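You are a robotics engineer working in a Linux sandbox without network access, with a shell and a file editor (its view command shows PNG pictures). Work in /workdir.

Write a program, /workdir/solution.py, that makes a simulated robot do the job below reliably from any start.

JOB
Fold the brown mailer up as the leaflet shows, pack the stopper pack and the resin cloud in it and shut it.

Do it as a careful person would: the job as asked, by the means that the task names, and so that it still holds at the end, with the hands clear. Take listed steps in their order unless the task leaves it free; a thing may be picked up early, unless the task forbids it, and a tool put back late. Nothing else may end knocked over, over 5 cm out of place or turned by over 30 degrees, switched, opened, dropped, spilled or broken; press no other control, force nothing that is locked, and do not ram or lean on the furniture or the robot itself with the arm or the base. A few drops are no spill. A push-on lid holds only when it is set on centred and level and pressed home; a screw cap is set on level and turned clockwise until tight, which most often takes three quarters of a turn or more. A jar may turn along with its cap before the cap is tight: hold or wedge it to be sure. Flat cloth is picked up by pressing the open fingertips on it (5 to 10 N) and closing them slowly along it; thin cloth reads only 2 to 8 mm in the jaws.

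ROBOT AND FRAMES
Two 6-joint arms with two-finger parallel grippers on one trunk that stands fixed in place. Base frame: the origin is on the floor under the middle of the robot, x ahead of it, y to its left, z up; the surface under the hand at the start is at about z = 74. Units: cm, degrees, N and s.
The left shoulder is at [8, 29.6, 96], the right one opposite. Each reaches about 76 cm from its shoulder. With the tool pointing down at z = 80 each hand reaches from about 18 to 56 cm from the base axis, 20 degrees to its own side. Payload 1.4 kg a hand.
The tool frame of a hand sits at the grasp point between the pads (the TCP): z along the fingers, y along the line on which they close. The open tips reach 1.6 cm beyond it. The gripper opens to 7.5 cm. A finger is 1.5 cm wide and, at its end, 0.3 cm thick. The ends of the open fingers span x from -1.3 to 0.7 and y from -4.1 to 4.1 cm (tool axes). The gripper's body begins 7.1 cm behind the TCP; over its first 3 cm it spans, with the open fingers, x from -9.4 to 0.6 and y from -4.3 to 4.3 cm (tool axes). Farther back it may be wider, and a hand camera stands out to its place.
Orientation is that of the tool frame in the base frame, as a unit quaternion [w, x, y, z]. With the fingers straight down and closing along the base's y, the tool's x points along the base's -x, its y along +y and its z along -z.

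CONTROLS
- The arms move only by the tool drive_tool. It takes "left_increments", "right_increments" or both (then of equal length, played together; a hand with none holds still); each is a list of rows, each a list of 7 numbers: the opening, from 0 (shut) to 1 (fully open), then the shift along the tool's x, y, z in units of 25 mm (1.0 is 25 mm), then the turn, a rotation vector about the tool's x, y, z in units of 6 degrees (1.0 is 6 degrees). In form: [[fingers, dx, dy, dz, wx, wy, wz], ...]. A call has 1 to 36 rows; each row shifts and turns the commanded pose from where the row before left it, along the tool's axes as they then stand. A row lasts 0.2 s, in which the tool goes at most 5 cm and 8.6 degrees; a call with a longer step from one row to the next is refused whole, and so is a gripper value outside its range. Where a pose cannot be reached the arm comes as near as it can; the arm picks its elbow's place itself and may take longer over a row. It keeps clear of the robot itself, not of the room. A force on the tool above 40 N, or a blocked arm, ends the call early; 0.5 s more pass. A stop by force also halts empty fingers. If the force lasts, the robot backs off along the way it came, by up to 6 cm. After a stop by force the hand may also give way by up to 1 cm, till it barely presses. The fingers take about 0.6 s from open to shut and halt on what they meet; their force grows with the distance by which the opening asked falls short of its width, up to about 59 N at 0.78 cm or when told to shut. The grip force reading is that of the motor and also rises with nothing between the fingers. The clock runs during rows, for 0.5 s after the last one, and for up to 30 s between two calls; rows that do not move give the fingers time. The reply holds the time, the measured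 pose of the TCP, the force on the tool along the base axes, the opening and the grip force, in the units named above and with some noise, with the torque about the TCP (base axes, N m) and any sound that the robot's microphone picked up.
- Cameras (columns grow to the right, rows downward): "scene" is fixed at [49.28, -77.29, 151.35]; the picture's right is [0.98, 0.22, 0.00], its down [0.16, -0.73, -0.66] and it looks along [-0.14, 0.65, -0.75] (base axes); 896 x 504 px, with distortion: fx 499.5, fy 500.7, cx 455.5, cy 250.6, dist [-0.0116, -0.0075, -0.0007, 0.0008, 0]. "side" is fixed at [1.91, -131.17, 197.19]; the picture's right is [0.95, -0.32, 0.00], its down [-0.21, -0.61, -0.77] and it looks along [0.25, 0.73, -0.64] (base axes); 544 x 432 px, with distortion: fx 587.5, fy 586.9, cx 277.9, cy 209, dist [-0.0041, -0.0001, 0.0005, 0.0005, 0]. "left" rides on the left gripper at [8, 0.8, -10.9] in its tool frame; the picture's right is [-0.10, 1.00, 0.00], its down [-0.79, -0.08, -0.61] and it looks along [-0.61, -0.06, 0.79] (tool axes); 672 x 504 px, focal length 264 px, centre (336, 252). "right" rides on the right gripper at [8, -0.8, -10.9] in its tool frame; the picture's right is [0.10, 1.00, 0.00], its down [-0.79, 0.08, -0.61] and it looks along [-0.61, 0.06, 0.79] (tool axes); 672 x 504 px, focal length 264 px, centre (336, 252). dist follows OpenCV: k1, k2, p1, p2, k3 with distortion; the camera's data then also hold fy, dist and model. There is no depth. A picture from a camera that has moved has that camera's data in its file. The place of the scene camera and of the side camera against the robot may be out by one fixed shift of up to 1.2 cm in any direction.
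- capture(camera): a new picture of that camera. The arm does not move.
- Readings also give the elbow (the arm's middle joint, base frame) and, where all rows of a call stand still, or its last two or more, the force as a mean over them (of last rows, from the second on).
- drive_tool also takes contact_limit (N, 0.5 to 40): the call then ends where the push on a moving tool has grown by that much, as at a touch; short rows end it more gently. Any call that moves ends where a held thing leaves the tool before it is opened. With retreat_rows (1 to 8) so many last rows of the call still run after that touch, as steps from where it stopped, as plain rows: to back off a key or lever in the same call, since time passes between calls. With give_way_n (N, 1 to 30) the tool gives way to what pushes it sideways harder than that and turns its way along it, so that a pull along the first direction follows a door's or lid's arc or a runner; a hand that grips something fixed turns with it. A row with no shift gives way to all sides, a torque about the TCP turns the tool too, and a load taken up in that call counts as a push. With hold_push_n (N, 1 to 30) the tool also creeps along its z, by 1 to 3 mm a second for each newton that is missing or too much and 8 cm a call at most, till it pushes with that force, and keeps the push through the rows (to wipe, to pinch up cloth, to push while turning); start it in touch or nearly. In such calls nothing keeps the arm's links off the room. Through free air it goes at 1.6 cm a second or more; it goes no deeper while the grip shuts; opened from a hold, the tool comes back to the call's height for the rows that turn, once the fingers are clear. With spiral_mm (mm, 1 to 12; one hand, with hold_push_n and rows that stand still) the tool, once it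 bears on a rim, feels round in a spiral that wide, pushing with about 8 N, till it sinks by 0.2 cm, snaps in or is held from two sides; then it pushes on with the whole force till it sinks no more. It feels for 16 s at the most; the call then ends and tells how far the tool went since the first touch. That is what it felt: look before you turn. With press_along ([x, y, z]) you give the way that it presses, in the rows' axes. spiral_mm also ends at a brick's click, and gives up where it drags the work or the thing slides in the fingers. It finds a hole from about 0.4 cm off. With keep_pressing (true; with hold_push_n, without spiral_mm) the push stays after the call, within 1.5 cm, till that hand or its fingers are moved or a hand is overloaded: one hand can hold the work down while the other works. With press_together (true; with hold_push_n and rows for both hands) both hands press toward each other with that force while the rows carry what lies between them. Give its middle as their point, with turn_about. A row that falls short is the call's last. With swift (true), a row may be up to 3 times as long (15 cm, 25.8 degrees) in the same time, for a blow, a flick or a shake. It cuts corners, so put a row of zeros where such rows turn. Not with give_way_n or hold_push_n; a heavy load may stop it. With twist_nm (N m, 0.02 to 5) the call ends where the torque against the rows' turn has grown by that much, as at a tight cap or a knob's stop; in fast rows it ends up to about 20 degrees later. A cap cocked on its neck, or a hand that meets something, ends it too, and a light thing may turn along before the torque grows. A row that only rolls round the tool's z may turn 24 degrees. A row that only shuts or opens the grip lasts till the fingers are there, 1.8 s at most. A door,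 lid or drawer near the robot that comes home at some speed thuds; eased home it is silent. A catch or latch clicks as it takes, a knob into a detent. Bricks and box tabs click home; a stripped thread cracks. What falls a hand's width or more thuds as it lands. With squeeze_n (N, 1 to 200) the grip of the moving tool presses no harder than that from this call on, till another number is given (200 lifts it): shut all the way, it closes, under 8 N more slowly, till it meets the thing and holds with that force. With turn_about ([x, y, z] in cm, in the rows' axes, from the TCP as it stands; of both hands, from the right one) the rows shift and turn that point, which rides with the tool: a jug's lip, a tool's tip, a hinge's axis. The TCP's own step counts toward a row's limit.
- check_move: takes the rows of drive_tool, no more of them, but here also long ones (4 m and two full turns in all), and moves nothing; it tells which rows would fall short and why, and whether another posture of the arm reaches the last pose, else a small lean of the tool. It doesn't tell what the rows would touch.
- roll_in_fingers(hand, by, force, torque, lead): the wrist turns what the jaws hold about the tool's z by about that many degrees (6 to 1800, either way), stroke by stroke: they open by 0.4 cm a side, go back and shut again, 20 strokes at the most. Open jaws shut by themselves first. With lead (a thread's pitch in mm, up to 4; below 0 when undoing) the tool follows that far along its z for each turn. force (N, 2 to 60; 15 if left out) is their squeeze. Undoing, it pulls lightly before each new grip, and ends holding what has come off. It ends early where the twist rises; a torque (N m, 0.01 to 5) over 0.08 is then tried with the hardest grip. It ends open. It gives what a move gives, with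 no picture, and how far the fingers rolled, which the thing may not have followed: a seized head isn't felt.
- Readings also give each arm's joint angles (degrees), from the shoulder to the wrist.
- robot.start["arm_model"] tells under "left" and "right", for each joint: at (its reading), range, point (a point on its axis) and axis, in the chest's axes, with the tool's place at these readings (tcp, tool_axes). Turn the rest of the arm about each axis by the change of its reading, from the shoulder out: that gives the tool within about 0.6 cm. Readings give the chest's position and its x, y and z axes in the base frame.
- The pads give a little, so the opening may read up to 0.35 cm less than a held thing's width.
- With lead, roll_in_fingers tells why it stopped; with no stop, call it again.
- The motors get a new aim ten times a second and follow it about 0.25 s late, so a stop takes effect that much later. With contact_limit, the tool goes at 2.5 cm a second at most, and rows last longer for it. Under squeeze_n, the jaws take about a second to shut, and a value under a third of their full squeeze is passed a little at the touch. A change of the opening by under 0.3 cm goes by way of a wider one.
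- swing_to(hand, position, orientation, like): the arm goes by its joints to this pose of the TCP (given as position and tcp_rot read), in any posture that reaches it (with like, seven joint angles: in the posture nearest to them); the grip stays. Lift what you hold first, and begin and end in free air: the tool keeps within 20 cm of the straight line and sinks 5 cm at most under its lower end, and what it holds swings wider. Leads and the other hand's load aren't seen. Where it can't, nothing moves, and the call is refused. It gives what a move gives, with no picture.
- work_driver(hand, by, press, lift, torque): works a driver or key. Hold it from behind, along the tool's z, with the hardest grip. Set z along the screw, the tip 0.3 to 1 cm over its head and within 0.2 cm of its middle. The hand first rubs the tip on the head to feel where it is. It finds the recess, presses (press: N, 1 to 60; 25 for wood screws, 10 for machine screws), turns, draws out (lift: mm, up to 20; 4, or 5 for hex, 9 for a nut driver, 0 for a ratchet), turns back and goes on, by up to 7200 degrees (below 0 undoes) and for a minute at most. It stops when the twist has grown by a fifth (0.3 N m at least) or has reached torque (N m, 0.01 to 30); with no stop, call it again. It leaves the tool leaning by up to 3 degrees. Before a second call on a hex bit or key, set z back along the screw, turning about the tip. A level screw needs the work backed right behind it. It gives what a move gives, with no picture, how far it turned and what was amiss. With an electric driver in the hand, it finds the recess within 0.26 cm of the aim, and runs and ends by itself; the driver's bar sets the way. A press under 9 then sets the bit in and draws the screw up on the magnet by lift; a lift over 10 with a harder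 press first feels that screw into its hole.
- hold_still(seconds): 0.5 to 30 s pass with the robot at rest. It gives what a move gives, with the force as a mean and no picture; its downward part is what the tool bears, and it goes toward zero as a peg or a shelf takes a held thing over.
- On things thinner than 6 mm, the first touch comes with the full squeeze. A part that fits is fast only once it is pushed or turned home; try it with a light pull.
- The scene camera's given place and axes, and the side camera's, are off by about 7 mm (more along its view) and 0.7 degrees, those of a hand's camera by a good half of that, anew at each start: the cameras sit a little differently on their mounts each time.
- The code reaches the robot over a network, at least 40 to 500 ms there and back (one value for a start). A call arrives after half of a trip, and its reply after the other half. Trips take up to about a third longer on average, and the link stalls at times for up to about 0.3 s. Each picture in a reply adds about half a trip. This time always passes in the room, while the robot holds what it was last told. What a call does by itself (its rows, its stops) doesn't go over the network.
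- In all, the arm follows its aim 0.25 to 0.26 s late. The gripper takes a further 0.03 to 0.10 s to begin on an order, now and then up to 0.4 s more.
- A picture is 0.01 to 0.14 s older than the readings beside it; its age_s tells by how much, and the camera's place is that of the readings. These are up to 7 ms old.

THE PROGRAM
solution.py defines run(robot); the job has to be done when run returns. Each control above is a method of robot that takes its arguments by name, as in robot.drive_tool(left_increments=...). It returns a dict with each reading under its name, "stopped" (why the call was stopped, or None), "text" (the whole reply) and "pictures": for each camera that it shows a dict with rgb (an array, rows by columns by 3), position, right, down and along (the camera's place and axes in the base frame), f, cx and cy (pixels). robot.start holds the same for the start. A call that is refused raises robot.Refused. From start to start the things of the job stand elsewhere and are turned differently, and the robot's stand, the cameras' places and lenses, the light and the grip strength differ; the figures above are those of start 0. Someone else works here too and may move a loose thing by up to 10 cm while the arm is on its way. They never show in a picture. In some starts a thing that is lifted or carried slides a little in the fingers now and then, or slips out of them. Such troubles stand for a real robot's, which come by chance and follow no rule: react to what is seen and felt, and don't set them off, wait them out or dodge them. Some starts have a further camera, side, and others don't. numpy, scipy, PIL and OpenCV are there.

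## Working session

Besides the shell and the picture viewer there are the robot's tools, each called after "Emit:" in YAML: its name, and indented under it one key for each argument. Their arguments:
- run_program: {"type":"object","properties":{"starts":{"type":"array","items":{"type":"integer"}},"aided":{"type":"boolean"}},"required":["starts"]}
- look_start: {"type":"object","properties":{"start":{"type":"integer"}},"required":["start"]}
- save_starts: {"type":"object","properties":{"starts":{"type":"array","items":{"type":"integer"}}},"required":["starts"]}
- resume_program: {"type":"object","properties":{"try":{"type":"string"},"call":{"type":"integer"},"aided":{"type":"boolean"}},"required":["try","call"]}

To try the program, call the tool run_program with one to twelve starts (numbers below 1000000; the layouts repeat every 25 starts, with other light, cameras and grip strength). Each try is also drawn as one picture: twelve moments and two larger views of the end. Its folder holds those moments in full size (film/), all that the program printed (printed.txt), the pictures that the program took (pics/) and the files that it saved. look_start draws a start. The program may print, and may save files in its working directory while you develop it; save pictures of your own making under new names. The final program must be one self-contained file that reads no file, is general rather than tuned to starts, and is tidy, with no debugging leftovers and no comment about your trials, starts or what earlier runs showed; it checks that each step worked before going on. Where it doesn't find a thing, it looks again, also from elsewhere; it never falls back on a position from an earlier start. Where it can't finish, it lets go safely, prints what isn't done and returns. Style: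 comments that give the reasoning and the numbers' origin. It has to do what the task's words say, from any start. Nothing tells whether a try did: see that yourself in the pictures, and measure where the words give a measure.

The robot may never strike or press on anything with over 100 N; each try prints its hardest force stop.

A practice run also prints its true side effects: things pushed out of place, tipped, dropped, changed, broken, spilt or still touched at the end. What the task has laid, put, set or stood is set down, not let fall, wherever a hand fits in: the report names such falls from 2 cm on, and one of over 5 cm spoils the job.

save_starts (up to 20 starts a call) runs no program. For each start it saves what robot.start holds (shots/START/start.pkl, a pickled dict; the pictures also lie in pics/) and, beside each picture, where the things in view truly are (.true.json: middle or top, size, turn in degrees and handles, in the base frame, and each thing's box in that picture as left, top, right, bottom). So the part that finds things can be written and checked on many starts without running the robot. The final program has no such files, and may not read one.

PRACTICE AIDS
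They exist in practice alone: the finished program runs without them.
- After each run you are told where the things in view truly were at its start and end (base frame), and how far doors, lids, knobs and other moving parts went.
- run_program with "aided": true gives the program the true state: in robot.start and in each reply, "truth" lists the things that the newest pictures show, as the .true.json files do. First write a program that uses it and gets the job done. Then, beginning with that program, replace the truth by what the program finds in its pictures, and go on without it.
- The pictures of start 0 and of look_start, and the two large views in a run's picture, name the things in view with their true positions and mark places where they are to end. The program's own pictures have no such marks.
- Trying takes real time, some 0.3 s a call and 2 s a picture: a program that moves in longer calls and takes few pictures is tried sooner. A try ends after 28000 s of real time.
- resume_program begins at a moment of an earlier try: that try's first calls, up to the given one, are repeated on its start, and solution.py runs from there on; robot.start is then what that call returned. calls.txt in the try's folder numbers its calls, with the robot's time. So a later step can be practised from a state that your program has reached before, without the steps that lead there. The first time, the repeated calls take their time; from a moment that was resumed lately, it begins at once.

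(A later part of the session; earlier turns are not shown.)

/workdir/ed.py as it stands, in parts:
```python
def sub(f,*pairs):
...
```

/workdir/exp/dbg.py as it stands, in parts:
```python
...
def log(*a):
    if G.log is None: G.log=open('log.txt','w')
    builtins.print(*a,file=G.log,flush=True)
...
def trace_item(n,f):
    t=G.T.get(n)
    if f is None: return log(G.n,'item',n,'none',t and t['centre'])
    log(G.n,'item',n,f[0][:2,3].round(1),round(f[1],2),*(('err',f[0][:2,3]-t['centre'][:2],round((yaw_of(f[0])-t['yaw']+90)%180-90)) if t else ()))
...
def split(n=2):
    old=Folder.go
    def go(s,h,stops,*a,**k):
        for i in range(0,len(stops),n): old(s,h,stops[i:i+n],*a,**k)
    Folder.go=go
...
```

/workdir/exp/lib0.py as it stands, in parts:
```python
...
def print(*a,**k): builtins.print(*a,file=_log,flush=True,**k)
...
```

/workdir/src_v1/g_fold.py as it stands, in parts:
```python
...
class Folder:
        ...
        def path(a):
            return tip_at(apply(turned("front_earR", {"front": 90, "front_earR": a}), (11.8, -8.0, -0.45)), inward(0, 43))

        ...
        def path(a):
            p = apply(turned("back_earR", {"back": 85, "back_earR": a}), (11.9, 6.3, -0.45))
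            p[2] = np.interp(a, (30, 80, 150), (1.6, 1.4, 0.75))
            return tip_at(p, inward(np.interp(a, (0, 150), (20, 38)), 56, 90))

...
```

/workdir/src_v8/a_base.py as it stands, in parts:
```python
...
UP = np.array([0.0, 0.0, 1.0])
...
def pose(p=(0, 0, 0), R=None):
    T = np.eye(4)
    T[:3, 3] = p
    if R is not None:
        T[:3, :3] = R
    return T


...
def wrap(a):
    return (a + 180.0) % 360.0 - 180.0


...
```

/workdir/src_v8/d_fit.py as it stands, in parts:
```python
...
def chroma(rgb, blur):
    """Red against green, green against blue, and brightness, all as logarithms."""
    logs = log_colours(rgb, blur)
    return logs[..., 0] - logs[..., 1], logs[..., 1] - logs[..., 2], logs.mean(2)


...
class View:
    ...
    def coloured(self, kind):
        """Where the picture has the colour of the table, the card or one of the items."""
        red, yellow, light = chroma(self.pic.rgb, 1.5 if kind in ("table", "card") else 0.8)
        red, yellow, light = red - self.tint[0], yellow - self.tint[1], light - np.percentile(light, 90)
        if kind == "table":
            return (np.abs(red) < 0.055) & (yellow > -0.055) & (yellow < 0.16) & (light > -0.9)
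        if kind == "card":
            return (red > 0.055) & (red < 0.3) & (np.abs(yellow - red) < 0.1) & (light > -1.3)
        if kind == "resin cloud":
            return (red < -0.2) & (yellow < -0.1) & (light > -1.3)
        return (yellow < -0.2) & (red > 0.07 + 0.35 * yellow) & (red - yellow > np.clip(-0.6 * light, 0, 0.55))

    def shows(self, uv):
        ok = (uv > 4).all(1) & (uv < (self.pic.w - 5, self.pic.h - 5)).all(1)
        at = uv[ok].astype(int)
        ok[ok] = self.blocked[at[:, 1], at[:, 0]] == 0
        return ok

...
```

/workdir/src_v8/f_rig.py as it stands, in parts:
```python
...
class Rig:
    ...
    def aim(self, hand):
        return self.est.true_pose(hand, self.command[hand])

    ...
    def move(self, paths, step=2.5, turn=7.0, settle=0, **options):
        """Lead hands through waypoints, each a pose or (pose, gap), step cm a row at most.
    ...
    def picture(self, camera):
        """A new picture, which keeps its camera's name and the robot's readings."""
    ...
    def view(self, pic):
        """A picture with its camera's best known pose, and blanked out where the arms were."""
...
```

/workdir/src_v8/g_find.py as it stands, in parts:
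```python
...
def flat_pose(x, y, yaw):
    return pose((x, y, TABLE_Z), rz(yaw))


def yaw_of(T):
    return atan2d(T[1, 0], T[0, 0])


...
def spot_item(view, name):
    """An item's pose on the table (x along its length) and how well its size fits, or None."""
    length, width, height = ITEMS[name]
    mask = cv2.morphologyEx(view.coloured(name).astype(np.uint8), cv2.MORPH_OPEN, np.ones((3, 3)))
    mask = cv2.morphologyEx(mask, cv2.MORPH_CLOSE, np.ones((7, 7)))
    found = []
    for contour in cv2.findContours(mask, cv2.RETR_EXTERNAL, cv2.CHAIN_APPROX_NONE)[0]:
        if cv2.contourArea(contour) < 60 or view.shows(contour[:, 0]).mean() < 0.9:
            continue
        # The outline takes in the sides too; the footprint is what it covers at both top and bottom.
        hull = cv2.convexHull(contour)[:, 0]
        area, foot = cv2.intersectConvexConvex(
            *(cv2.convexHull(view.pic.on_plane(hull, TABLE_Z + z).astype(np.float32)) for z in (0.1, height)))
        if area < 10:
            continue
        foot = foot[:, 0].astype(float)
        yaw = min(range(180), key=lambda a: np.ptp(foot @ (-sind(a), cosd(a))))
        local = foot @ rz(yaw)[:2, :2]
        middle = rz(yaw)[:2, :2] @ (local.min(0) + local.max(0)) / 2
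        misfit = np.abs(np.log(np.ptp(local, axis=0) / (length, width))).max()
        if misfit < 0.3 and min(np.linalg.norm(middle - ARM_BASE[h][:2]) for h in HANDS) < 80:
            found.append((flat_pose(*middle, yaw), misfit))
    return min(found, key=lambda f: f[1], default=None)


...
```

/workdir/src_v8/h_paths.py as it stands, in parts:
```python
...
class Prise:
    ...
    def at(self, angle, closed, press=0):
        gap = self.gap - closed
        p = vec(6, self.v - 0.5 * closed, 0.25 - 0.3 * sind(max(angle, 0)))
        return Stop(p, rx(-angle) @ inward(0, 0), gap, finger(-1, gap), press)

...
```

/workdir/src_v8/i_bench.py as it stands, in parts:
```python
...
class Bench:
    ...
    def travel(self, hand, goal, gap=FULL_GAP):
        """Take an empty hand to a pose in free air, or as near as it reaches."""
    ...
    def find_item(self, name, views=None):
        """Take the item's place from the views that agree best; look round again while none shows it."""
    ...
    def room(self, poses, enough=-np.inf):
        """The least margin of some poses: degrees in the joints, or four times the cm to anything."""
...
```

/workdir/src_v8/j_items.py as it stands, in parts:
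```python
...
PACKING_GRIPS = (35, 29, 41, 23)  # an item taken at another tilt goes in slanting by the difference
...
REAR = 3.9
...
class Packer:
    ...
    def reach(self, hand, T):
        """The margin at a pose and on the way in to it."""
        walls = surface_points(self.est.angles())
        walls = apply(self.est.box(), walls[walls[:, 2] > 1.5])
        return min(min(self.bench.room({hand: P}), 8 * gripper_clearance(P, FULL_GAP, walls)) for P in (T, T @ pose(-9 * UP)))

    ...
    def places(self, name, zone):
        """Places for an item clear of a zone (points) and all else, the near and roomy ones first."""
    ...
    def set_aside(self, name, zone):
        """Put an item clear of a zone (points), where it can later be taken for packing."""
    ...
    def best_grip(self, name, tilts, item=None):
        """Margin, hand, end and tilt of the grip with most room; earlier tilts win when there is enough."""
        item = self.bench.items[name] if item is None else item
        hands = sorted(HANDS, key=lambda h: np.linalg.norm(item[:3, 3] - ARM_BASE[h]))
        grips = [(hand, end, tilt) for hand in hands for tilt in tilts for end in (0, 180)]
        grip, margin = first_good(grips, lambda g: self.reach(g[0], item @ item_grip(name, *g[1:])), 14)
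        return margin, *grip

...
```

View /workdir/v/a.jpg

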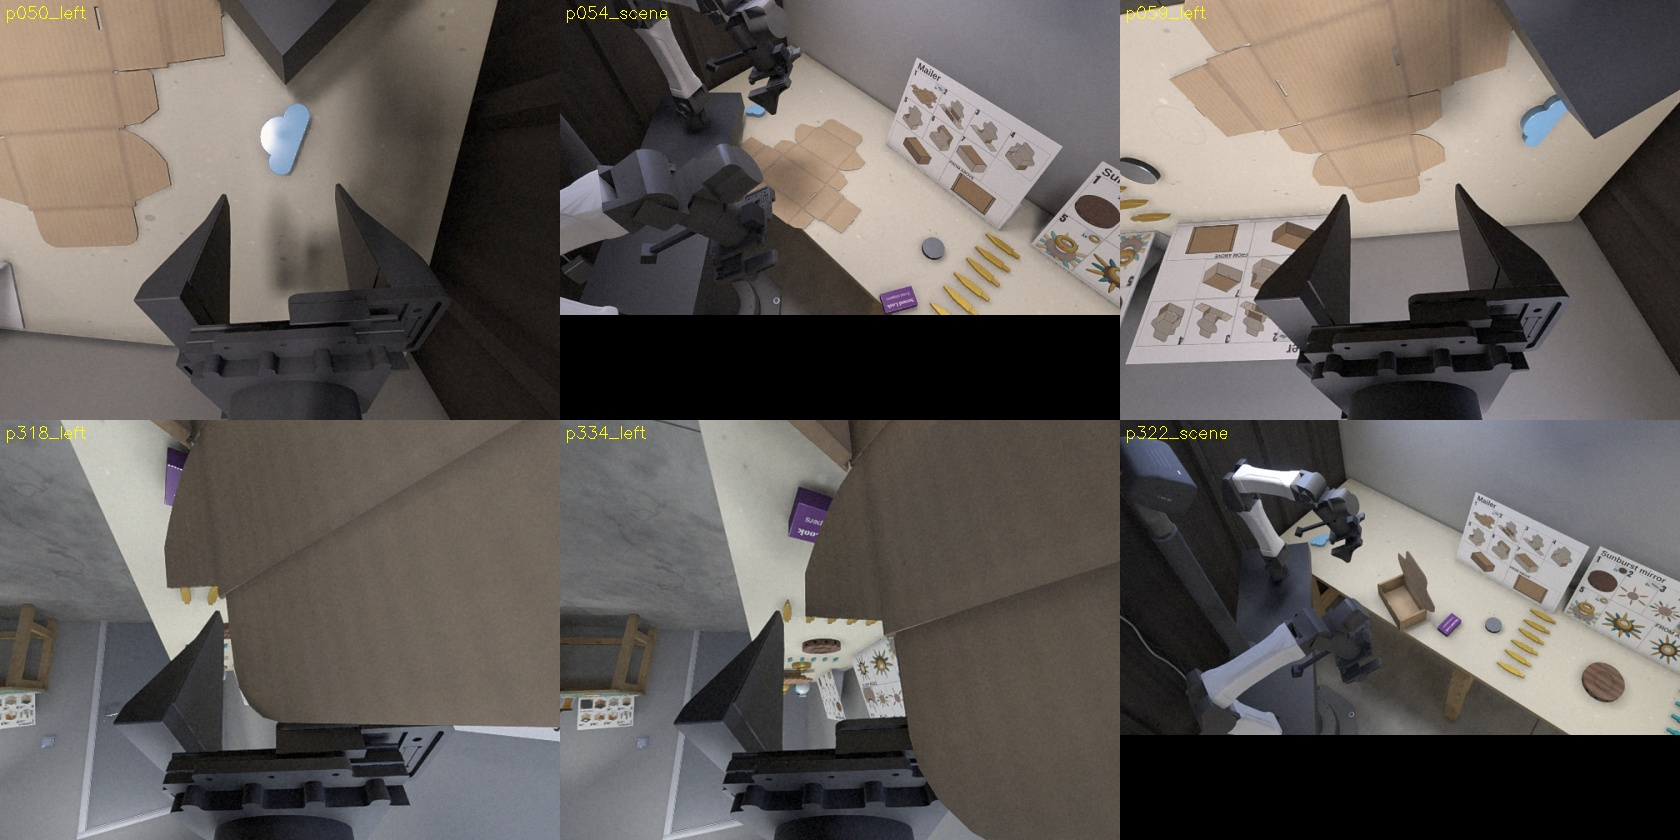

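```bash
cd /workdir && cat exp/ld.py; sed -n '/^def chroma/,/^$/p;/^def table_tint/,/^$/p;/^def sample/,/^$/p' src/*; cat src/f_rig*; cat > /tmp/t.py <<'E'
exec(open('dev.py').read().split('def load')[0])
from PIL import Image
im=np.array(Image.open('runs/087_start70/p050_left.jpg'))
r,y,l=chroma(im,0.8)
print(im.shape)
for x in range(300,380,6): print(x,im[160,x],r[160,x].round(2),y[160,x].round(2),(l[160,x]-np.percentile(l,90)).round(2))
E
python3 /tmp/t.py
```

```text
import pickle,numpy as np,glob
def load(f):
    o=[]
    with open(f,'rb') as h:
        while True:
            try:o.append(pickle.load(h))
            except EOFError: return o
def sample(image, uv):
    uv = np.asarray(uv, np.float32)
    flat = uv.reshape(-1, 1, 2) if uv.ndim == 2 else uv
    out = cv2.remap(image, flat, None, cv2.INTER_LINEAR, borderMode=cv2.BORDER_REPLICATE)
    return out[:, 0] if uv.ndim == 2 else out

def chroma(rgb, blur):
    """Red against green, green against blue, and brightness, all as logarithms."""
    logs = log_colours(rgb, blur)
    return logs[..., 0] - logs[..., 1], logs[..., 1] - logs[..., 2], logs.mean(2)

def table_tint(pictures):
    """The table's chroma in one camera: a common one with the card's, 0.11 redder and yellower, beside it."""
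    counts = 0
    for pic in pictures:
        red, yellow, light = chroma(pic.rgb, 1.5)
        use = light > np.percentile(light, 90) - 0.6
        counts += np.histogram2d(red[use], yellow[use], 70, [(-0.2, 0.5)] * 2)[0]
    counts = cv2.GaussianBlur(counts, (0, 0), 1.2)
    pairs = counts[:-11, :-11] * counts[11:, 11:]
    return (np.array(np.unravel_index(pairs.argmax(), pairs.shape)) + 0.5) / 100 - 0.2



class Failed(Exception):
    """A step could not be done."""


FULL_GAP = 7.5


def facing(z, x):
    """Tool orientation with the fingers along z and the camera's side toward x."""
    z = unit(z)
    x = unit(np.asarray(x, float) - z * np.dot(x, z))
    return np.array([x, np.cross(z, x), z]).T


def lean(azimuth, tilt):
    """The direction that is tilted from straight down toward an azimuth."""
    return vec(sind(tilt) * cosd(azimuth), sind(tilt) * sind(azimuth), -cosd(tilt))


def tip_at(p, R, point=TIP):
    """Tool pose that puts a point of the tool (by default the middle of the tips) at p."""
    return pose(np.asarray(p, float) - R @ np.asarray(point, float), R)


class Rig:
    """The robot with its errors taken out: poses given to it and got from it are true ones."""

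    def __init__(self, robot):
        self.robot = robot
        self.reply = robot.start
        self.est = Estimate()
        self.command = {h: tool_pose(self.reply, h) for h in HANDS}
        self.gap = {h: min(self.reply[h + "_finger_gap"], FULL_GAP) for h in HANDS}
        self.shifts = {h: [] for h in HANDS}
        self.tints = {}
        self.clicks = 0  # how many the microphone has picked up
        self.adrift = set()  # hands whose command the robot has reset to a pose not known exactly

    def where(self, hand):
        return self.est.true_pose(hand, tool_pose(self.reply, hand))

    def aim(self, hand):
        return self.est.true_pose(hand, self.command[hand])

    def opening(self, hand):
        return self.reply[hand + "_finger_gap"]

    def force(self, hand):
        return np.array(self.reply[hand + "_force"], float)

    def move(self, paths, step=2.5, turn=7.0, settle=0, **options):
        """Lead hands through waypoints, each a pose or (pose, gap), step cm a row at most.

        The n-th waypoints of both hands are reached together."""
        paths = {h: p if isinstance(p, list) else [p] for h, p in paths.items()}
        rows = {h: [(self.command[h], self.gap[h])] for h in paths}
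        for i in range(max(map(len, paths.values()))):
            legs, n = {}, 1
            for h, path in paths.items():
                A, a = B, b = rows[h][-1]
                if i < len(path):
                    B, b = path[i] if isinstance(path[i], tuple) else (path[i], None)
                    B = A if B is None else within_reach(h, self.est.read_pose(h, B), 1)
                    b = a if b is None else b
                legs[h] = (A, a, B, b)
                d = pose_change(A, B)
                n = max(n, np.linalg.norm(d[:3]) / step, np.linalg.norm(d[3:]) / turn, abs(b - a) / (2 * step))
            n = int(np.ceil(n - 1e-6))
            for h, (A, a, B, b) in legs.items():
                rows[h] += [(between(A, B, k / n), a + (b - a) * k / n) for k in range(1, n + 1)]
        rows = {h: r[1:] + r[-1:] * settle for h, r in rows.items()}
        trace_plan(self, rows)  # DEBUG
        done, total = 0, len(next(iter(rows.values())))
        while done < total:
            calls, before = {}, (dict(self.command), dict(self.gap))
            for h in rows:
                calls[h + "_increments"] = []
                for T, gap in rows[h][done:done + 36]:
                    D = inv(self.command[h]) @ T
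                    shift, turn = D[:3, 3], rotvec(D[:3, :3])
                    # After a stop the first step can be longer than a row may be.
                    share = 1 / max(1, np.linalg.norm(shift) / 4.9, np.linalg.norm(turn) / 8.5)
                    self.command[h], self.gap[h] = between(self.command[h], T, share), gap
                    row = (np.clip(gap / FULL_GAP, 0, 1), *share * shift / 2.5, *share * turn / 6)
                    calls[h + "_increments"].append([float(v) for v in row])
            try:
                self.reply = self.robot.drive_tool(**calls, **options)
            except self.robot.Refused as why:
                self.command, self.gap = before
                raise Failed(f"a move was refused: {why}") from None
            trace_move(self, rows)  # DEBUG
            text = self.reply["text"]
            self.clicks += "click" in text
            if not self.reply["stopped"] and "out of reach" not in text:
                done += 36
                continue
            # The robot then takes up its command from where the hand has got to.
            last = re.search(r"row (\d+)", text)
            done = min(done + (int(last[1]) if last else 36), total)
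            for h in rows:
                self.command[h], self.gap[h] = rows[h][done - 1]
            for h in HANDS:
                if self.reply["stopped"] or h + " hand" in text:
                    self.command[h] = tool_pose(self.reply, h)
                    self.adrift.add(h)
            # Card that gives way between the fingers is taken for a lost load; that is no reason to stop,
            # nor is a row that falls short by no more than the soft arm gives.
            short = re.search(r"short by (\S+) cm and (\S+)", text)
            grazed = short and not self.reply["stopped"] and float(short[1]) < 1.2 and float(short[2]) < 8
            if not grazed and "left the tool" not in text:
                raise Failed("a move ended early: " + str(self.reply["stopped"] or "out of reach"))

    def back_off(self, hand):
        """Stop pushing, let go, and draw the fingers out the way they point."""
        T = self.where(hand)
        out = T @ pose(-5 * UP)
        with suppress(Failed):  # as far as it goes will do
            self.move({hand: [T, (None, max(self.opening(hand) + 1, 3)), pose(UP) @ out, pose(6 * UP) @ out]},
                      1.5, squeeze_n=200)

    def regain(self, hand):
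        """In free air a hand rests within 3 mm of its command, which is thus known again."""
        if hand in self.adrift:
            self.adrift.remove(hand)
            meant, self.command[hand] = self.aim(hand), tool_pose(self.reply, hand)
            self.move({hand: meant})

    def wait(self, seconds):
        for part in np.diff(np.linspace(0, seconds, int(np.ceil(seconds / 30)) + 1)):
            self.reply = self.robot.hold_still(seconds=float(part))

    def picture(self, camera):
        """A new picture, which keeps its camera's name and the robot's readings."""
        pic = Picture(camera, self.robot.capture(camera=camera)["pictures"][camera], self.reply)
        if camera in HANDS and self.opening(camera) > 7 and len(self.shifts[camera]) < 7:
            shift = mount_shift(pic, camera, self.opening(camera))
            if shift is not None:
                self.shifts[camera].append(shift)
                self.est.mount[camera] = pose(np.median(self.shifts[camera], 0)) @ CAMERA_MOUNT[camera]
        return pic

    def view(self, pic):
        """A picture with its camera's best known pose, and blanked out where the arms were."""
        pieces = [(block(*zip(*PLATE)), 1.0)]
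        ball = np.vstack([np.eye(3), -np.eye(3), block((-1, 1), (-1, 1), (-1, 1)) / 3 ** 0.5]) * 1.1
        for h in HANDS:
            T = self.est.true_pose(h, tool_pose(pic.readings, h))
            margin = 0.1 if h == pic.camera else 0.4
            pieces += [(apply(T, P), margin) for P in gripper_pieces(pic.readings[h + "_finger_gap"])]
            links = [(ARM_BASE[h] - 5 * UP, ARM_BASE[h], 4.5)] + arm_capsules(h, T)[:3 if h == pic.camera else None]
            pieces += [(np.vstack([a + r * ball, b + r * ball]), 0.3) for a, b, r in links]
            if h == pic.camera:
                pic.T = T @ self.est.mount[h]
        if pic.camera not in HANDS:
            pic.T = nudged(pic.read, self.est.x[self.est.at[pic.camera]])
        return View(pic, self.tints[pic.camera], pieces)

    def look(self, camera, **options):
        return self.est.see(self.view(self.picture(camera)), **options)
(504, 672, 3)
300 [166 154 142] 0.07 0.08 0.03
306 [157 147 138] 0.07 0.06 0.01
312 [134 138 147] 0.0 -0.03 0.14
318 [254 247 241] 0.03 0.02 0.5
324 [251 248 243] 0.01 0.01 0.49
330 [196 209 228] -0.06 -0.09 0.34
336 [137 166 200] -0.17 -0.18 0.11
342 [117 151 188] -0.24 -0.21 0.02
348 [114 148 185] -0.24 -0.21 0.01
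354 [120 154 191] -0.23 -0.21 0.02
360 [115 148 183] -0.24 -0.21 -0.0
366 [53 51 52] -0.0 -0.04 -0.8
372 [116 106  96] 0.08 0.09 -0.29
378 [127 117 107] 0.08 0.08 -0.2
```

```bash
cd /workdir && cat > /tmp/e.py <<'E'
from ed import sub
sub('d','''        """Where the picture has the colour of the table, the card or one of the items."""''','''        """Where the picture has the colour of the table, the card, the lamp's glare or one of the items."""''',
'''        if kind == "resin cloud":''','''        if kind == "glare":
            return (yellow < -0.05) & (light > 0)
        if kind == "resin cloud":''')
sub('g',('''    mask = cv2.morphologyEx(view.coloured(name).astype''','''            continue
        # The outline takes'''),'''    own, contours, found = view.coloured(name), [], []
    for mask in (own, own | view.coloured("glare")):  # the glossy top may mirror the lamp
        mask = cv2.morphologyEx(mask.astype(np.uint8), cv2.MORPH_OPEN, np.ones((3, 3)))
        mask = cv2.morphologyEx(mask, cv2.MORPH_CLOSE, np.ones((7, 7)))
        contours += cv2.findContours(mask, cv2.RETR_EXTERNAL, cv2.CHAIN_APPROX_NONE)[0]
    for contour in contours:
        if cv2.contourArea(contour) < 60 or view.shows(contour[:, 0]).mean() < 0.9:
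            continue
        if own[cv2.drawContours(np.zeros_like(mask), [contour], 0, 1, -1) > 0].mean() < 0.3:
''')
E
cat ed.py; python3 - <<'E'
import sys; sys.path.insert(0,'/workdir')
exec(open('/tmp/e.py').read())
E
sed -n '/^def spot_item/,/^def widened/p' src/g_find* | head -22; cat src/k_fold* src/l_run*
```

```text
def sub(f,*pairs):
    f='/workdir/'+(f if '/' in f else 'src/'+[n for n in __import__('os').listdir('/workdir/src') if n.startswith(f+'_')][0]); s=open(f).read()
    for a,b in zip(pairs[::2],pairs[1::2]):
        if isinstance(a,tuple):
            assert s.count(a[0])==1,(f,a[0],s.count(a[0])); i=s.index(a[0]); j=s.index(a[1],i+1) if a[1] else len(s); s=s[:i]+b+s[j:]
        else:
            assert s.count(a)==1,(f,a,s.count(a)); s=s.replace(a,b)
    open(f,'w').write(s)
def spot_item(view, name):
    """An item's pose on the table (x along its length) and how well its size fits, or None."""
    length, width, height = ITEMS[name]
    own, contours, found = view.coloured(name), [], []
    for mask in (own, own | view.coloured("glare")):  # the glossy top may mirror the lamp
        mask = cv2.morphologyEx(mask.astype(np.uint8), cv2.MORPH_OPEN, np.ones((3, 3)))
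        mask = cv2.morphologyEx(mask, cv2.MORPH_CLOSE, np.ones((7, 7)))
        contours += cv2.findContours(mask, cv2.RETR_EXTERNAL, cv2.CHAIN_APPROX_NONE)[0]
    for contour in contours:
        if cv2.contourArea(contour) < 60 or view.shows(contour[:, 0]).mean() < 0.9:
            continue
        if own[cv2.drawContours(np.zeros_like(mask), [contour], 0, 1, -1) > 0].mean() < 0.3:
            continue
        # The outline takes in the sides too; the footprint is what it covers at both top and bottom.
        hull = cv2.convexHull(contour)[:, 0]
        area, foot = cv2.intersectConvexConvex(
            *(cv2.convexHull(view.pic.on_plane(hull, TABLE_Z + z).astype(np.float32)) for z in (0.1, height)))
        if area < 10:
            continue
        foot = foot[:, 0].astype(float)
        yaw = min(range(180), key=lambda a: np.ptp(foot @ (-sind(a), cosd(a))))
        local = foot @ rz(yaw)[:2, :2]


HOLDS = {front_grip: ("front", 4), front_bend: ("front", 4), lid_grip: ("back", 8)}  # the wall, the way in (cm)
# How a side may stand (outer wall, top, inner wall): latched, sprung back, or only partly raised.
SIDE_STATES = [(90, 80, 100), (50, 35, 65), (50, 20, 30), (48, 0, 0), (36, 0, 0), (24, 0, 0), (12, 0, 0), (0, 0, 0)]
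# How the lid and its tuck flap may stand: shut, ajar with the flap inside, or sprung open.
LID_STATES = [(90, 95), (80, 102), (70, 106)] + [(lid, 62) for lid in range(0, 71, 10)]


class Folder:
    """The folds. A crease keeps about six tenths of what it is bent, more if held, so each is overbent."""

    def __init__(self, bench):
        self.bench, self.rig, self.est = bench, bench.rig, bench.est
        self.holder = None  # the hand that holds the box by a wall
        self.grip_at = None  # its waypoint for each angle of that wall
        self.pin = None  # the hand that pins a flat side to the table
        self.finished = set()

    def go(self, hand, stops, step=1.5, turn=7, **options):
        self.rig.move({hand: [(s.pose(hand, self.est.box()), s.gap) for s in stops]}, step, turn, **options)
        trace_stop(self, hand, stops[-1])  # DEBUG

    def come(self, hand, stop):
        self.bench.travel(hand, stop.pose(hand, self.est.box()), stop.gap)
        trace_stop(self, hand, stop)  # DEBUG

    def clamp(self, hand):
        self.rig.move({hand: (None, 0)}, squeeze_n=200)
        if not self.has_card(hand):
            raise Failed("the jaws missed the card")

    def has_card(self, hand):
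        return 0.08 < self.rig.opening(hand) < 0.8

    def furthest(self, hand, stop_at, angles):
        """The largest of the angles whose waypoint the arm reaches. A joint's stop may come 4 degrees early."""
        def reached(angle):
            stop, box = stop_at(angle), self.est.box()
            poses = stop.pressing(0).pose(hand, box), self.est.read_pose(hand, stop.pose(hand, box))
            return all(joints_for(hand, T)[1] > 4 and self_clearance({hand: T}) > 0.3 for T in poses)

        return max(filter(reached, angles), default=angles[0])

    def fold(self, hand, lookout, likely, least, act, tries=4, whole=False):
        """Work on a crease, the first of those whose likely angles are given, until it is seen to stay folded.

        With whole, the first attempts do not count if they were cut short, however the crease looks."""
        crease = next(iter(likely))
        if (crease, least) in self.finished:
            return
        for attempt in range(tries):
            log("== fold", crease, attempt)  # DEBUG
            counts = True
            try:
                act()
            except Failed as why:
                log("   failed:", why)  # DEBUG
                counts = not whole or attempt > 1
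                self.recover(hand)
            self.come(hand, lookout)
            if self.bench.inspect(hand, 0.8, **likely)[crease] >= least - attempt and counts:
                return self.finished.add((crease, least))
        raise Failed(f"the crease '{crease}' does not stay folded")

    def recover(self, hand):
        """After a mishap the working hand draws back, and a hand that holds the box sets it straight."""
        self.rig.back_off(hand)
        self.let_up()
        if self.holder == OTHER[hand]:
            self.go(self.holder, [self.grip_at()], 1, 4)
        else:
            self.holder = None
            self.bench.park(OTHER[hand])

    def hold_down(self, hand):
        self.come(hand, HOLD_DOWN.pressing(0).shifted(0, 0, 4))
        self.go(hand, [HOLD_DOWN.pressing(0).shifted(0, 0, 1.2)])
        self.pin = hand
        self.bench.bear_down({hand: HOLD_DOWN.pose(hand, self.est.box())}, HOLD_DOWN.press)

    def let_up(self):
        if self.pin:
            hand, self.pin = self.pin, None
            self.rig.move({hand: [pose(z * UP) @ self.rig.where(hand) for z in (0.5, 6)]}, 1.5)

    def take_hold(self, hand, grip_at):
        """Grip a standing wall, by which the box is then held and moved."""
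        if (self.holder, self.grip_at) == (hand, grip_at):
            return
        wall, depth = HOLDS[grip_at]
        approach = grip_at(self.est.angles()[wall]).backed(depth + 1).shifted(2, 0, 0).opened(4)
        self.carry(together(hand, [grip_at(), approach]))
        self.let_go()
        self.bench.park(OTHER[hand])
        for tries_left in (2, 1, 0):
            self.come(hand, approach)
            angle = self.bench.inspect(hand, 0.8)[wall]
            # Gripped a little high, the box is afterwards pressed lightly on the table.
            self.go(hand, [grip_at(angle).shifted(0, 0, 0.4).backed(by).opened(3.5) for by in (depth, 0)], 1)
            try:
                self.clamp(hand)
                return self.stand_up(hand, grip_at, angle)
            except Failed:
                self.rig.back_off(hand)
                if not tries_left:
                    raise

    def stand_up(self, hand, grip_at, angle):
        self.go(hand, [grip_at(a) for a in np.linspace(angle, 90, 5)], 1)
        self.holder, self.grip_at = hand, grip_at
        self.est.assume(HOLDS[grip_at][0], 90, 2)

    def let_go(self):
        if self.holder:
            hand, self.holder = self.holder, None
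            wall, depth = HOLDS[self.grip_at]
            self.rig.move({hand: (None, 4.5)}, settle=1)
            self.go(hand, [self.grip_at(86).opened(4.5).backed(depth + 2)], 1.2)
            self.est.assume(wall, 84, 4)

    def carry(self, work):
        """If a hand holds the box, it moves it to where there is room for some work."""
        goal = self.holder and self.bench.better_spot(work + [{self.holder: self.grip_at()}], 14)
        if goal is not None:
            self.bench.park(OTHER[self.holder])
            B = self.est.box()
            grip = inv(B) @ self.rig.aim(self.holder)
            self.rig.move({self.holder: [between(B, goal, s) @ grip for s in np.linspace(0, 1, 5)]}, 2, 5)
            self.est.assume_box(goal, 0.5, 3)

    def prise(self, hand):
        """Lift the front wall far enough off the table for a finger to get under it."""
        def act():
            self.bench.slide(prise_work(hand), 7)
            self.bench.park(OTHER[hand])
            path = Prise(max(self.est.angles()["front"], 0))
            self.come(hand, path.down.shifted(0, 0, 6))
            self.bench.inspect(hand, 0.3)
            self.go(hand, [path.down.shifted(0, 0, 1.2 + path.height)], 2.5)
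            self.bench.inspect(hand, 0.3)
            self.go(hand, [path.down.shifted(0, 0, 0.8)], 0.6)
            drop = self.bench.bear_down({hand: path.standing(0).pose(hand, self.est.box())}, 17)[hand]
            closing = [path.standing(s).shifted(0, 0, -drop) for s in (0.25, 0.5, 0.75, 1)]
            self.go(hand, [s for s in closing for _ in range(2)], settle=2, squeeze_n=25)
            by = self.furthest(hand, path.rocked, range(30, 56, 2))
            # Lifting the edge takes 4 N; a squeeze of 12 N holds it by friction without buckling the card.
            self.go(hand, [closing[-1].opened(path.rocked(0).gap)], settle=2, squeeze_n=12)
            self.go(hand, [path.rocked(a).shifted(0, 0, -drop) for a in np.linspace(0, by, 8)], 2, 8)
            self.rig.wait(5)
            rest = 0.56 * (by - 10)
            free = path.at(rest, path.closing).opened(path.gap)._replace(point=path.down.point)
            self.go(hand, [path.rocked(rest).pressing(15), *[free.pressing(15)] * 3,
                           free.shifted(0, 0, 0.35), free.shifted(3, 0, 1.8)], 0.6, 4)

        self.fold(hand, Prise.LOOKOUT, {"front": range(0, 41, 10)}, 16, act, 7)

    def scoop_front(self, hand):
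        """Get the low front wall into the jaws and stand it up."""
        self.bench.slide(scoop_work(hand), 2)
        self.hold_down(OTHER[hand])
        self.come(hand, Stop(vec(7, -11, 7), rx(25) @ inward(0, 20), 3))
        angle = self.bench.inspect(hand)["front"]
        under = front_scoop(angle, 3).shifted(0, -0.5, 0)
        self.go(hand, [under.backed(2.8), under], 1)
        self.go(hand, [front_scoop(angle, 1.4), front_scoop(50, 0.4)], 0.5)
        self.clamp(hand)
        self.let_up()
        self.bench.park(OTHER[hand])
        self.stand_up(hand, front_bend, 50)

    def raise_front(self):
        hand = self.bench.best_hand(prise_work, self.est.box())[0]

        def act():
            if self.est.angles()["front"] < 10:
                self.prise(hand)
            if self.est.angles()["front"] < 50:
                self.scoop_front(hand)
            self.take_hold(hand, front_bend)
            self.carry(front_work(hand))
            most = self.furthest(hand, front_bend, range(120, 141))
            log("most", hand, most)  # DEBUG
            # At 142 degrees the ears bear on the side panels; the wall is pressed against that stop.
            push = [front_push(most, most + s * (148 - most), 12 * s) for s in (0.3, 0.6, 1)]
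            self.go(hand, [front_bend(a) for a in np.linspace(90, most, 10)] + push, 1, 5)
            self.rig.wait(HOLD)
            self.go(hand, push[::-1] + [front_bend(a).opened(0.5) for a in np.linspace(most, 90, 6)], 1)
            self.let_go()

        self.fold(hand, WALL_LOOKOUT, {"front": range(0, 85, 12)}, 82, act)

    def take_back(self, hand, lift):
        """Get the back wall's ear into the jaws, and return that wall's angle."""
        angle, other = self.est.angles()["back"], OTHER[hand]
        self.take_hold(other, front_grip)
        self.carry(back_work(hand))
        lowering = [tipping(hand, s, lift) for s in np.linspace(np.interp(angle, (0, 40), (1, 0)), 0, 5)]
        grip = (lowering[0][hand] if angle < 45 else back_grip(angle)).opened(FULL_GAP)
        self.come(hand, grip.backed(5.5))
        self.bench.inspect(hand)
        self.go(other, [stops[other] for stops in lowering[::-1]], 1, 3, settle=2)
        self.go(hand, [grip.backed(by).shifted(0, 0, -0.3 * by) for by in (4.5, 0)], 0.8)
        self.clamp(hand)
        if angle < 45:
            self.rig.move({h: [stops[h].pose(h, self.est.box()) for stops in lowering] for h in HANDS}, 0.6, 3)
        trace_stop(self, hand, back_grip(45))  # DEBUG
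        return max(angle, 45)

    def raise_back(self):
        hand = self.bench.best_hand(back_work, self.est.box())[0]
        lifts = iter((1.1, 3.5, 0, 2.3))  # if the ear is missed, it is offered at another height

        def act():
            self.go(hand, [back_grip(a) for a in np.linspace(self.take_back(hand, next(lifts)), 90, 6)], 1, 5)
            self.est.assume("back", 90, 5)
            self.let_go()
            self.bench.park(OTHER[hand])
            most = self.furthest(hand, back_grip, range(120, 143))
            log("most", hand, most)  # DEBUG
            self.go(hand, [back_grip(a) for a in np.linspace(90, most, 6)], 1, 5)
            self.rig.wait(HOLD)
            self.go(hand, [back_grip(a, 0.5) for a in np.linspace(most, 84, 6)] + [back_grip(84, 3), back_grip(84, 3).backed(5)], 1)

        self.fold(hand, STAND_OFF, {"back": range(0, 81, 10)}, 76, act)

    def stand_by(self, hand, grip_at, stops):
        """The other hand holds the box where this one has room, and this one looks at it."""
        for tries_left in (2, 1, 0):
            self.take_hold(OTHER[hand], grip_at)
            self.carry(together(hand, stops + [STAND_OFF], grip_at()))
            self.come(hand, STAND_OFF)
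            self.bench.inspect(hand, 0.8)
            if self.held_straight() or not tries_left:
                return
            self.let_go()

    def held_straight(self):
        """False if the box, as last seen, has slipped in the holder's jaws or out of them."""
        slip = pose_change(self.grip_at().pose(self.holder, self.est.box()), self.rig.where(self.holder))
        log("slip", slip.round(1))  # DEBUG
        return self.has_card(self.holder) and np.linalg.norm(slip[:3]) < 2.2 and np.linalg.norm(slip[3:]) < 6.5

    def fold_ear(self, hand, wall):
        crease = wall + "_ear" + LETTER[hand]
        most, least = (160, 83) if wall == "front" else (163, 72)

        def act():
            start = ear_push(wall, self.est.angles()[crease] - 28)
            self.go(hand, [start.shifted(4.5, 0, 2), start], 3)
            self.go(hand, [ear_push(wall, a) for a in np.linspace(self.est.angles()[crease] - 28, most, 13)], 0.7)
            self.rig.wait(4)
            self.go(hand, [ear_push(wall, a) for a in np.linspace(most, 65, 5)] + [ear_push(wall, 65).backed(5)], 1.2)

        self.fold(hand, EAR_LOOKOUT, {crease: range(0, 97, 12)}, least, act)

    def press_tab(self, hand):
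        """Pinch the doubled side wall and drag it down until its tab is home."""
        rig, clicks = self.rig, self.rig.clicks
        self.go(hand, [side_pinch(1.6, 0, 2.3).shifted(-0.5, 0, 0)], 0.4)
        # The tab rides over the floor; pushed down meanwhile, it jams there. So the jaws shut unloaded.
        for lift in (0.2, 0.4, 0.6):
            z = apply(inv(self.est.box()) @ rig.where(hand), TIP)[2] + lift
            self.go(hand, [side_pinch(z, 0, rig.opening(hand)).shifted(-0.4, 0, 0), side_pinch(z, 0, 1.3)], 0.3,
                    squeeze_n=200)
            self.go(hand, [side_pinch(z, -3)], 0.5, settle=3, squeeze_n=18)
            if rig.opening(hand) < 1.25:  # three boards
                break
        else:
            raise Failed("the inner wall does not close")
        # Only under a light squeeze does the outer pad slip, so that the push goes down the inner wall.
        while z > 0 and rig.force(hand)[2] < 24 and rig.clicks == clicks:
            z -= 0.5
            self.go(hand, [side_pinch(z, -5)], 0.3, settle=2, squeeze_n=10)
        self.go(hand, [side_pinch(z, -5, 2.5), side_pinch(3, 0, 3), side_pinch(6, 0, 5)])
        self.go(hand, [side_pinch(12, 0, FULL_GAP)], squeeze_n=200)

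    def roll_side(self, hand):
        """Raise a side wall, roll it over the ears and press its tab home."""
        rig = self.rig
        names = [part + LETTER[hand] for part in ("outer", "top", "inner")]
        clicks = rig.clicks

        def scoop():
            # The holder tips the box by 7 degrees, so that the fingertips get under the far end.
            grip = rig.aim(self.holder)
            pivot = self.est.box() @ pose((-8.84 * SIDE[hand], 0, 0))
            self.go(hand, [SIDE_SCOOP[0].shifted(-2, -1, 5), SIDE_SCOOP[0]], 3)
            rig.move({self.holder: pivot @ pose(R=ry(-7 * SIDE[hand])) @ inv(pivot) @ grip}, 1, 3)
            try:
                self.go(hand, SIDE_SCOOP[1:] + [side_stroke(12, 45, 0)], 0.7)
            finally:
                rig.move({self.holder: grip}, 0.5, 3)

        def roll(outer, top, inner):
            total = outer + top + inner
            if self.grip_at is lid_grip and (self.est.angles()["front"] < 82.5 or total > 100):
                # A front wall that leans out lifts its ear into the way of the side's top.
                near = [front_nudge(-8).shifted(4, 0, 6), front_nudge(-8)]
                self.go(hand, near + [front_nudge(-5.1)] * 4 + near[::-1] + [STAND_OFF], 1.2)
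                self.est.assume("front", 84, 3)
            if total < 12:
                scoop()
            elif top + inner < 45:
                gap = np.interp(total, (55, 90), (0, FULL_GAP))
                touch = side_stroke(90, 45, gap)._replace(p=on("innerR", 19.8, -1, -1, outerR=outer, topR=top, innerR=inner))
                self.go(hand, [touch.shifted(5, 0, 5), touch.shifted(5, 0, 0), touch], 2)
            else:
                # A side that has sprung back is gathered in: the outer finger stands it up again.
                wide = Stop(vec(9.2, -1, 3.3), SIDE_ROLL[90].R, FULL_GAP, finger(-1, FULL_GAP))
                self.go(hand, [wide.shifted(7.5, 0, 4), wide.shifted(6, 0, 0)], 2)
                self.go(hand, [wide], 0.8)
                total = 135
            self.go(hand, [stop for angle, stop in SIDE_ROLL.items() if angle > 1.2 * total], 0.8)

        def act():
            nonlocal clicks
            outer, top, inner = (self.est.angles()[name] for name in names)
            if outer + top + inner > 220:
                self.go(hand, [side_pinch(z, 0, 4) for z in (12, 3)], 1.5)
            else:
                clicks = rig.clicks
                roll(outer, top, inner)
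            self.press_tab(hand)
            if rig.clicks == clicks:
                raise Failed("the tab did not click home")

        # A side whose tab has not taken springs back to about 50 degrees, unless the tab is wedged on the floor.
        self.fold(hand, STAND_OFF, dict(zip(names, zip(*SIDE_STATES))), 74, act, whole=True)
        for name, angle in zip(names, SIDE_STATES[0]):
            self.est.assume(name, angle, 0.5)

    def fold_wing(self, hand):
        """Pinched flat against the lid, a wing comes back to just square."""
        crease = "wing" + LETTER[hand]

        def act():
            angle, back = self.est.angles()[crease], self.est.angles()["back"]
            if angle < 40:
                astride = wing_grip(angle, back)._replace(gap=6.5, point=TIP)
                self.go(hand, [astride.backed(6), astride], 2)
                self.clamp(hand)
                self.go(hand, [wing_grip(a) for a in np.linspace(angle, 145, 16)], 0.7, 6)
                self.go(hand, [wing_grip(a) for a in (110, 85)] + [wing_grip(85).backed(5)], 1.2)
            v = np.interp(back, (80, 88), (4.6, 3.6))  # the front finger has to pass behind the wing's tip
            self.go(hand, [wing_pinch(15, 0, 4), wing_pinch(15, v, 6)], 3)
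            self.go(hand, [wing_pinch(10, v, 6), wing_pinch(7, 2.5, 6), wing_pinch(5, 2.8, 5)], 0.9)
            self.go(hand, [wing_pinch(4.2, 3.8, 3.3), wing_pinch(4.4, 5.0, 0.6)], 0.5, settle=1)
            self.go(hand, [wing_pinch(5, 3, 5), wing_pinch(8, 2.3, 6), wing_pinch(14, 2.3, 6)], 1.2)

        self.fold(hand, LID_LOOKOUT, {crease: range(0, 97, 13)}, 78, act)

    def fold_tuck(self, hand):
        def act():
            angles = self.est.angles()
            tuck, back = angles["tuck"], angles["back"] + 0.65 * angles["lid"]
            astride = tuck_grip(tuck, back)._replace(gap=6, point=TIP)
            self.go(hand, [astride.shifted(8, 0, 5), astride.shifted(0, 0, 4.5), astride], 2)
            self.clamp(hand)
            self.go(hand, [tuck_grip(a, press=9) for a in np.linspace(tuck, 80, 9)], 1, 5)
            # The wrist turns no further; the upper finger pushes on alone, and the lid gives way a little.
            self.go(hand, [tuck_grip(80 + 42 * s, 89 - 3 * s, min(5 * s, 3), 6) for s in np.linspace(0.1, 1, 6)], 0.5, 5)
            self.rig.wait(3)
            # That has pushed the back wall back; it is drawn upright again before the flap is let go.
            self.go(hand, [tuck_grip(*state) for state in ((105, 86, 3), (85, 87, 1), (75, 88), (75, 88), (68, 93), (62, 92, 1))], 0.7)
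            self.go(hand, [tuck_grip(45, 91, 3), tuck_grip(45, 91, 3).backed(6)], 1.2)

        self.fold(hand, LID_LOOKOUT, {"tuck": range(0, 73, 12)}, 44, act)

    def shut(self, hand):
        """Only the tuck flap's spring against the front wall holds the lid, so it is bent no further than needed."""
        def act():
            back, lid, tuck = (self.est.angles()[name] for name in ("back", "lid", "tuck"))
            if lid < 62 or tuck < 80:
                over = lid_fork(lid, tuck, back, 5, 0).shifted(0, 0, 3.5 + lid / 12)
                self.go(hand, [over.shifted(8, 0, 3), over], 2)
                # The rear finger closes in only once it is below the corner.
                self.go(hand, [lid_fork(lid, *state) for state in (
                    (tuck, back, 5, 0), (85, 92, 3, 1), (105, 92, 2, 2), (120, 91, 1, 3), (120, 90))], 0.6, 5)
                # At 120 degrees the flap's end passes 1.4 cm inside the front wall.
                self.go(hand, [lid_fork(a, 120) for a in np.linspace(lid, 70, 8)], 0.7, 5)
                self.go(hand, [lid_press(78, gap=3), lid_press(80)], 0.7, 5)
            else:
                self.go(hand, [lid_press(lid, press=0).shifted(0, 0, z) for z in (6, 1)], 2)
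            self.go(hand, [lid_press(88), lid_press(92, press=7)], 0.7, 5)
            self.rig.wait(HOLD)
            self.go(hand, [lid_press(90, press=0).shifted(0, 0, z) for z in (1, 11)], 1)

        self.fold(hand, STAND_OFF, dict(zip(("lid", "tuck"), zip(*LID_STATES))), 86, act)


class Job:
    """The leaflet's steps."""

    def __init__(self, robot):
        self.bench = Bench(Rig(robot))
        self.folder, self.packer = Folder(self.bench), Packer(self.bench)

    def steps(self):
        # Until one side is latched the walls are free to lean, so the first is rolled while the lid holds the back one.
        return [("finding the mailer and the items", self.bench.survey),
                ("moving the items out of the way", self.packer.clear_away),
                ("the front wall", self.folder.raise_front),
                ("the back wall", self.folder.raise_back),
                ("the right ears", lambda: self.ears("right")),
                ("the left ears", lambda: self.ears("left")),
                ("the left side wall", lambda: self.side("left", lid_grip)),
                ("the right side wall", lambda: self.side("right", front_grip)),
                ("packing the items", self.pack),
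                ("the lid's wings", self.wings),
                ("the tuck flap and the lid", self.lid),
                ("taking the hands away", self.bench.park)]

    def ears(self, hand):
        self.folder.stand_by(hand, front_grip, EAR_WORK)
        self.folder.fold_ear(hand, "back")
        self.folder.fold_ear(hand, "front")

    def side(self, hand, grip_at):
        self.folder.stand_by(hand, grip_at, SIDE_WORK)
        self.folder.roll_side(hand)

    def pack(self):
        self.folder.carry(PACK_WORK)
        self.folder.let_go()
        self.bench.park()
        for name in list(self.bench.items):
            self.packer.pack(name)

    def wings(self):
        for hand in HANDS:
            self.folder.stand_by(hand, front_grip, WING_WORK)
            self.folder.fold_wing(hand)

    def lid(self):
        bench, folder = self.bench, self.folder
        hand = bench.best_hand(lid_work, bench.est.box())[0]
        folder.carry(lid_work(hand))
        folder.let_go()
        bench.park(OTHER[hand])
        if bench.est.angles()["tuck"] < 20:
            self.packer.push_back(hand)
        folder.come(hand, LID_LOOKOUT)
        bench.inspect(hand)
        folder.fold_tuck(hand)
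        folder.shut(hand)

    def withdraw(self):
        """Let go of everything and take the hands away, as far as that can be done."""
        rig = self.bench.rig
        self.folder.holder = self.folder.pin = None
        if self.bench.table is None:
            return  # nothing has been touched yet
        for hand in HANDS:
            if not self.bench.parked(hand):
                rig.back_off(hand)
        for hand in HANDS:
            with suppress(Failed):
                self.bench.park(hand)


def run(robot):
    job = Job(robot)
    steps, failures = job.steps(), 0
    while steps:
        name, step = steps[0]
        try:
            step()
            steps, failures = steps[1:], 0
        except (Failed, ValueError) as why:
            job.withdraw()
            failures += 1
            if failures == 3:
                print(f"Gave up at {name}: {why}. Not done: {', '.join(name for name, _ in steps)}.")
                return
    print("The mailer is folded, packed and shut.")
```

```bash
cd /workdir && cat > /tmp/e.py <<'E'
from ed import sub
sub('j',
'''REAR = 3.9
''','',
'''CARRY_HEIGHT = 3.5  # clears the other item
''','''CARRY_HEIGHT = 3.5  # clears the other item
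LEAST_REAR = 3.9  # an item's rear end shows at v = 4.3 to 4.8 by the back wall; from 3.3 down it is in the tuck flap's way
''',
('''    def glance(self''','''    def places('''),'''    def spot(self, hand, name):
        """An item's pose as a hand's camera shows it, or None."""
        found = spot_item(self.rig.view(self.rig.picture(hand)), name)
        trace_item(name, found)  # DEBUG
        return found and found[0]

    def glance(self, hand, name):
        """Look at an item from close by; True if it is where it was taken to be."""
        was, here = self.bench.items[name], self.rig.aim(hand)
        found = self.spot(hand, name)
        if found is None:
            self.bench.travel(hand, pose(8 * UP) @ here)
            found = self.spot(hand, name)
            if found is None:
                self.bench.find_item(name)
                return False
            self.rig.move({hand: here})
        turn = wrap(2 * (yaw_of(found) - yaw_of(was))) / 2
        self.bench.items[name] = flat_pose(*found[:2, 3], yaw_of(was) + turn)
        return np.linalg.norm((found - was)[:3, 3]) < 1.2 and abs(turn) < 10

    def has_moved(self, hand, name, by):
        """True if an item that the hand is about to take is seen elsewhere."""
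        found = self.spot(hand, name)
        return found is not None and np.linalg.norm((found - self.bench.items[name])[:3, 3]) > by

''',
'''np.min([apart - 5, safe,''','''np.min([2 * apart - 12, safe,''',
'''key=lambda h: bench.room({h: at(h, 0, 0)}) - np''','''key=lambda h: self.reach(h, at(h, 0, 0)) - np''',
'''        for back, step in ((3, 2), (0, 0.8)):
''','''        for back, step, by in ((3, 2, 1.6), (0, 0.8, 2.8)):  # between the fingers it is seen less well
''',
'''self.has_moved(hand, name):''','''self.has_moved(hand, name, by):''',
'''        """An item that has slid 1.5 cm off the back wall is in the tuck flap's way, so half of that is put right."""''',
'''        """Put right an item that has slid off the back wall."""''',
'''< REAR:''','''< LEAST_REAR:''',
'''            margin, hand, end, tilt = self.best_grip(name, PACKING_GRIPS)
            log(''','''            margin, hand, end, tilt = self.best_grip(name, PACKING_GRIPS)
            if margin < 6:
                margin, hand, end, tilt = self.best_grip(name, SLANTING_GRIPS)
            log(''',
'''ALL_GRIPS = ''','''SLANTING_GRIPS = (46, 50, 19)
ALL_GRIPS = ''',
'''            if margin < 6:
                self.set_aside(name, apply''','''            if margin < 5:
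                self.set_aside(name, apply''',
)
E
python3 -c "exec(open('/tmp/e.py').read())"; cat exp/e1.py; cat fin; ./mk exp/e1.py; grep -n "def trace_item" -A12 *.py exp/*.py src/* | grep -v solution | head -16
```

```text
def run(robot):
    main(robot)
#!/bin/bash
# the final program: the sources without their debugging lines
cd /workdir; cat src/*.py | grep -v '# DEBUG$' > solution.py; python3 -m py_compile solution.py; python3 -m pyflakes solution.py 2>/dev/null; wc solution.py
--
exp/dbg.py:69:def trace_item(n,f):
exp/dbg.py-70-    t=G.T.get(n)
exp/dbg.py-71-    if f is None: return log(G.n,'item',n,'none',t and t['centre'])
exp/dbg.py-72-    log(G.n,'item',n,f[0][:2,3].round(1),round(f[1],2),*(('err',f[0][:2,3]-t['centre'][:2],round((yaw_of(f[0])-t['yaw']+90)%180-90)) if t else ()))
exp/dbg.py-73-def trace_state(b,creases):
exp/dbg.py-74-    if G.sync and set(creases)-G.seen:
exp/dbg.py-75-        seen=set(G.seen); b.rig.picture('scene'); G.seen|=seen
exp/dbg.py-76-    A=b.est.angles(); B=b.est.box(); s=f"{G.n} STATE {B[0,3]:.1f} {B[1,3]:.1f} {yaw_of(B):.0f}"
exp/dbg.py-77-    if 'brown mailer' in G.T:
exp/dbg.py-78-        D=inv(true_box())@B; s+=f" err {D[0,3]:.1f} {D[1,3]:.1f} {yaw_of(D):.0f}"+(f" tilt {G.T['brown mailer'].get('tilt')}" if G.T['brown mailer'].get('tilt') else '')
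exp/dbg.py-79-    for n in CREASES:
exp/dbg.py-80-        t=G.T.get(n,{}).get('now')
exp/dbg.py-81-        if n in creases or (n in G.seen and t is not None and abs(t-A[n])>6): s+=f" {n}:{A[n]:.0f}~{b.est.spread(n)[0]:.0f}"+(f"({t:.0f}{'' if n in G.seen else '?'})" if t is not None else '')
```

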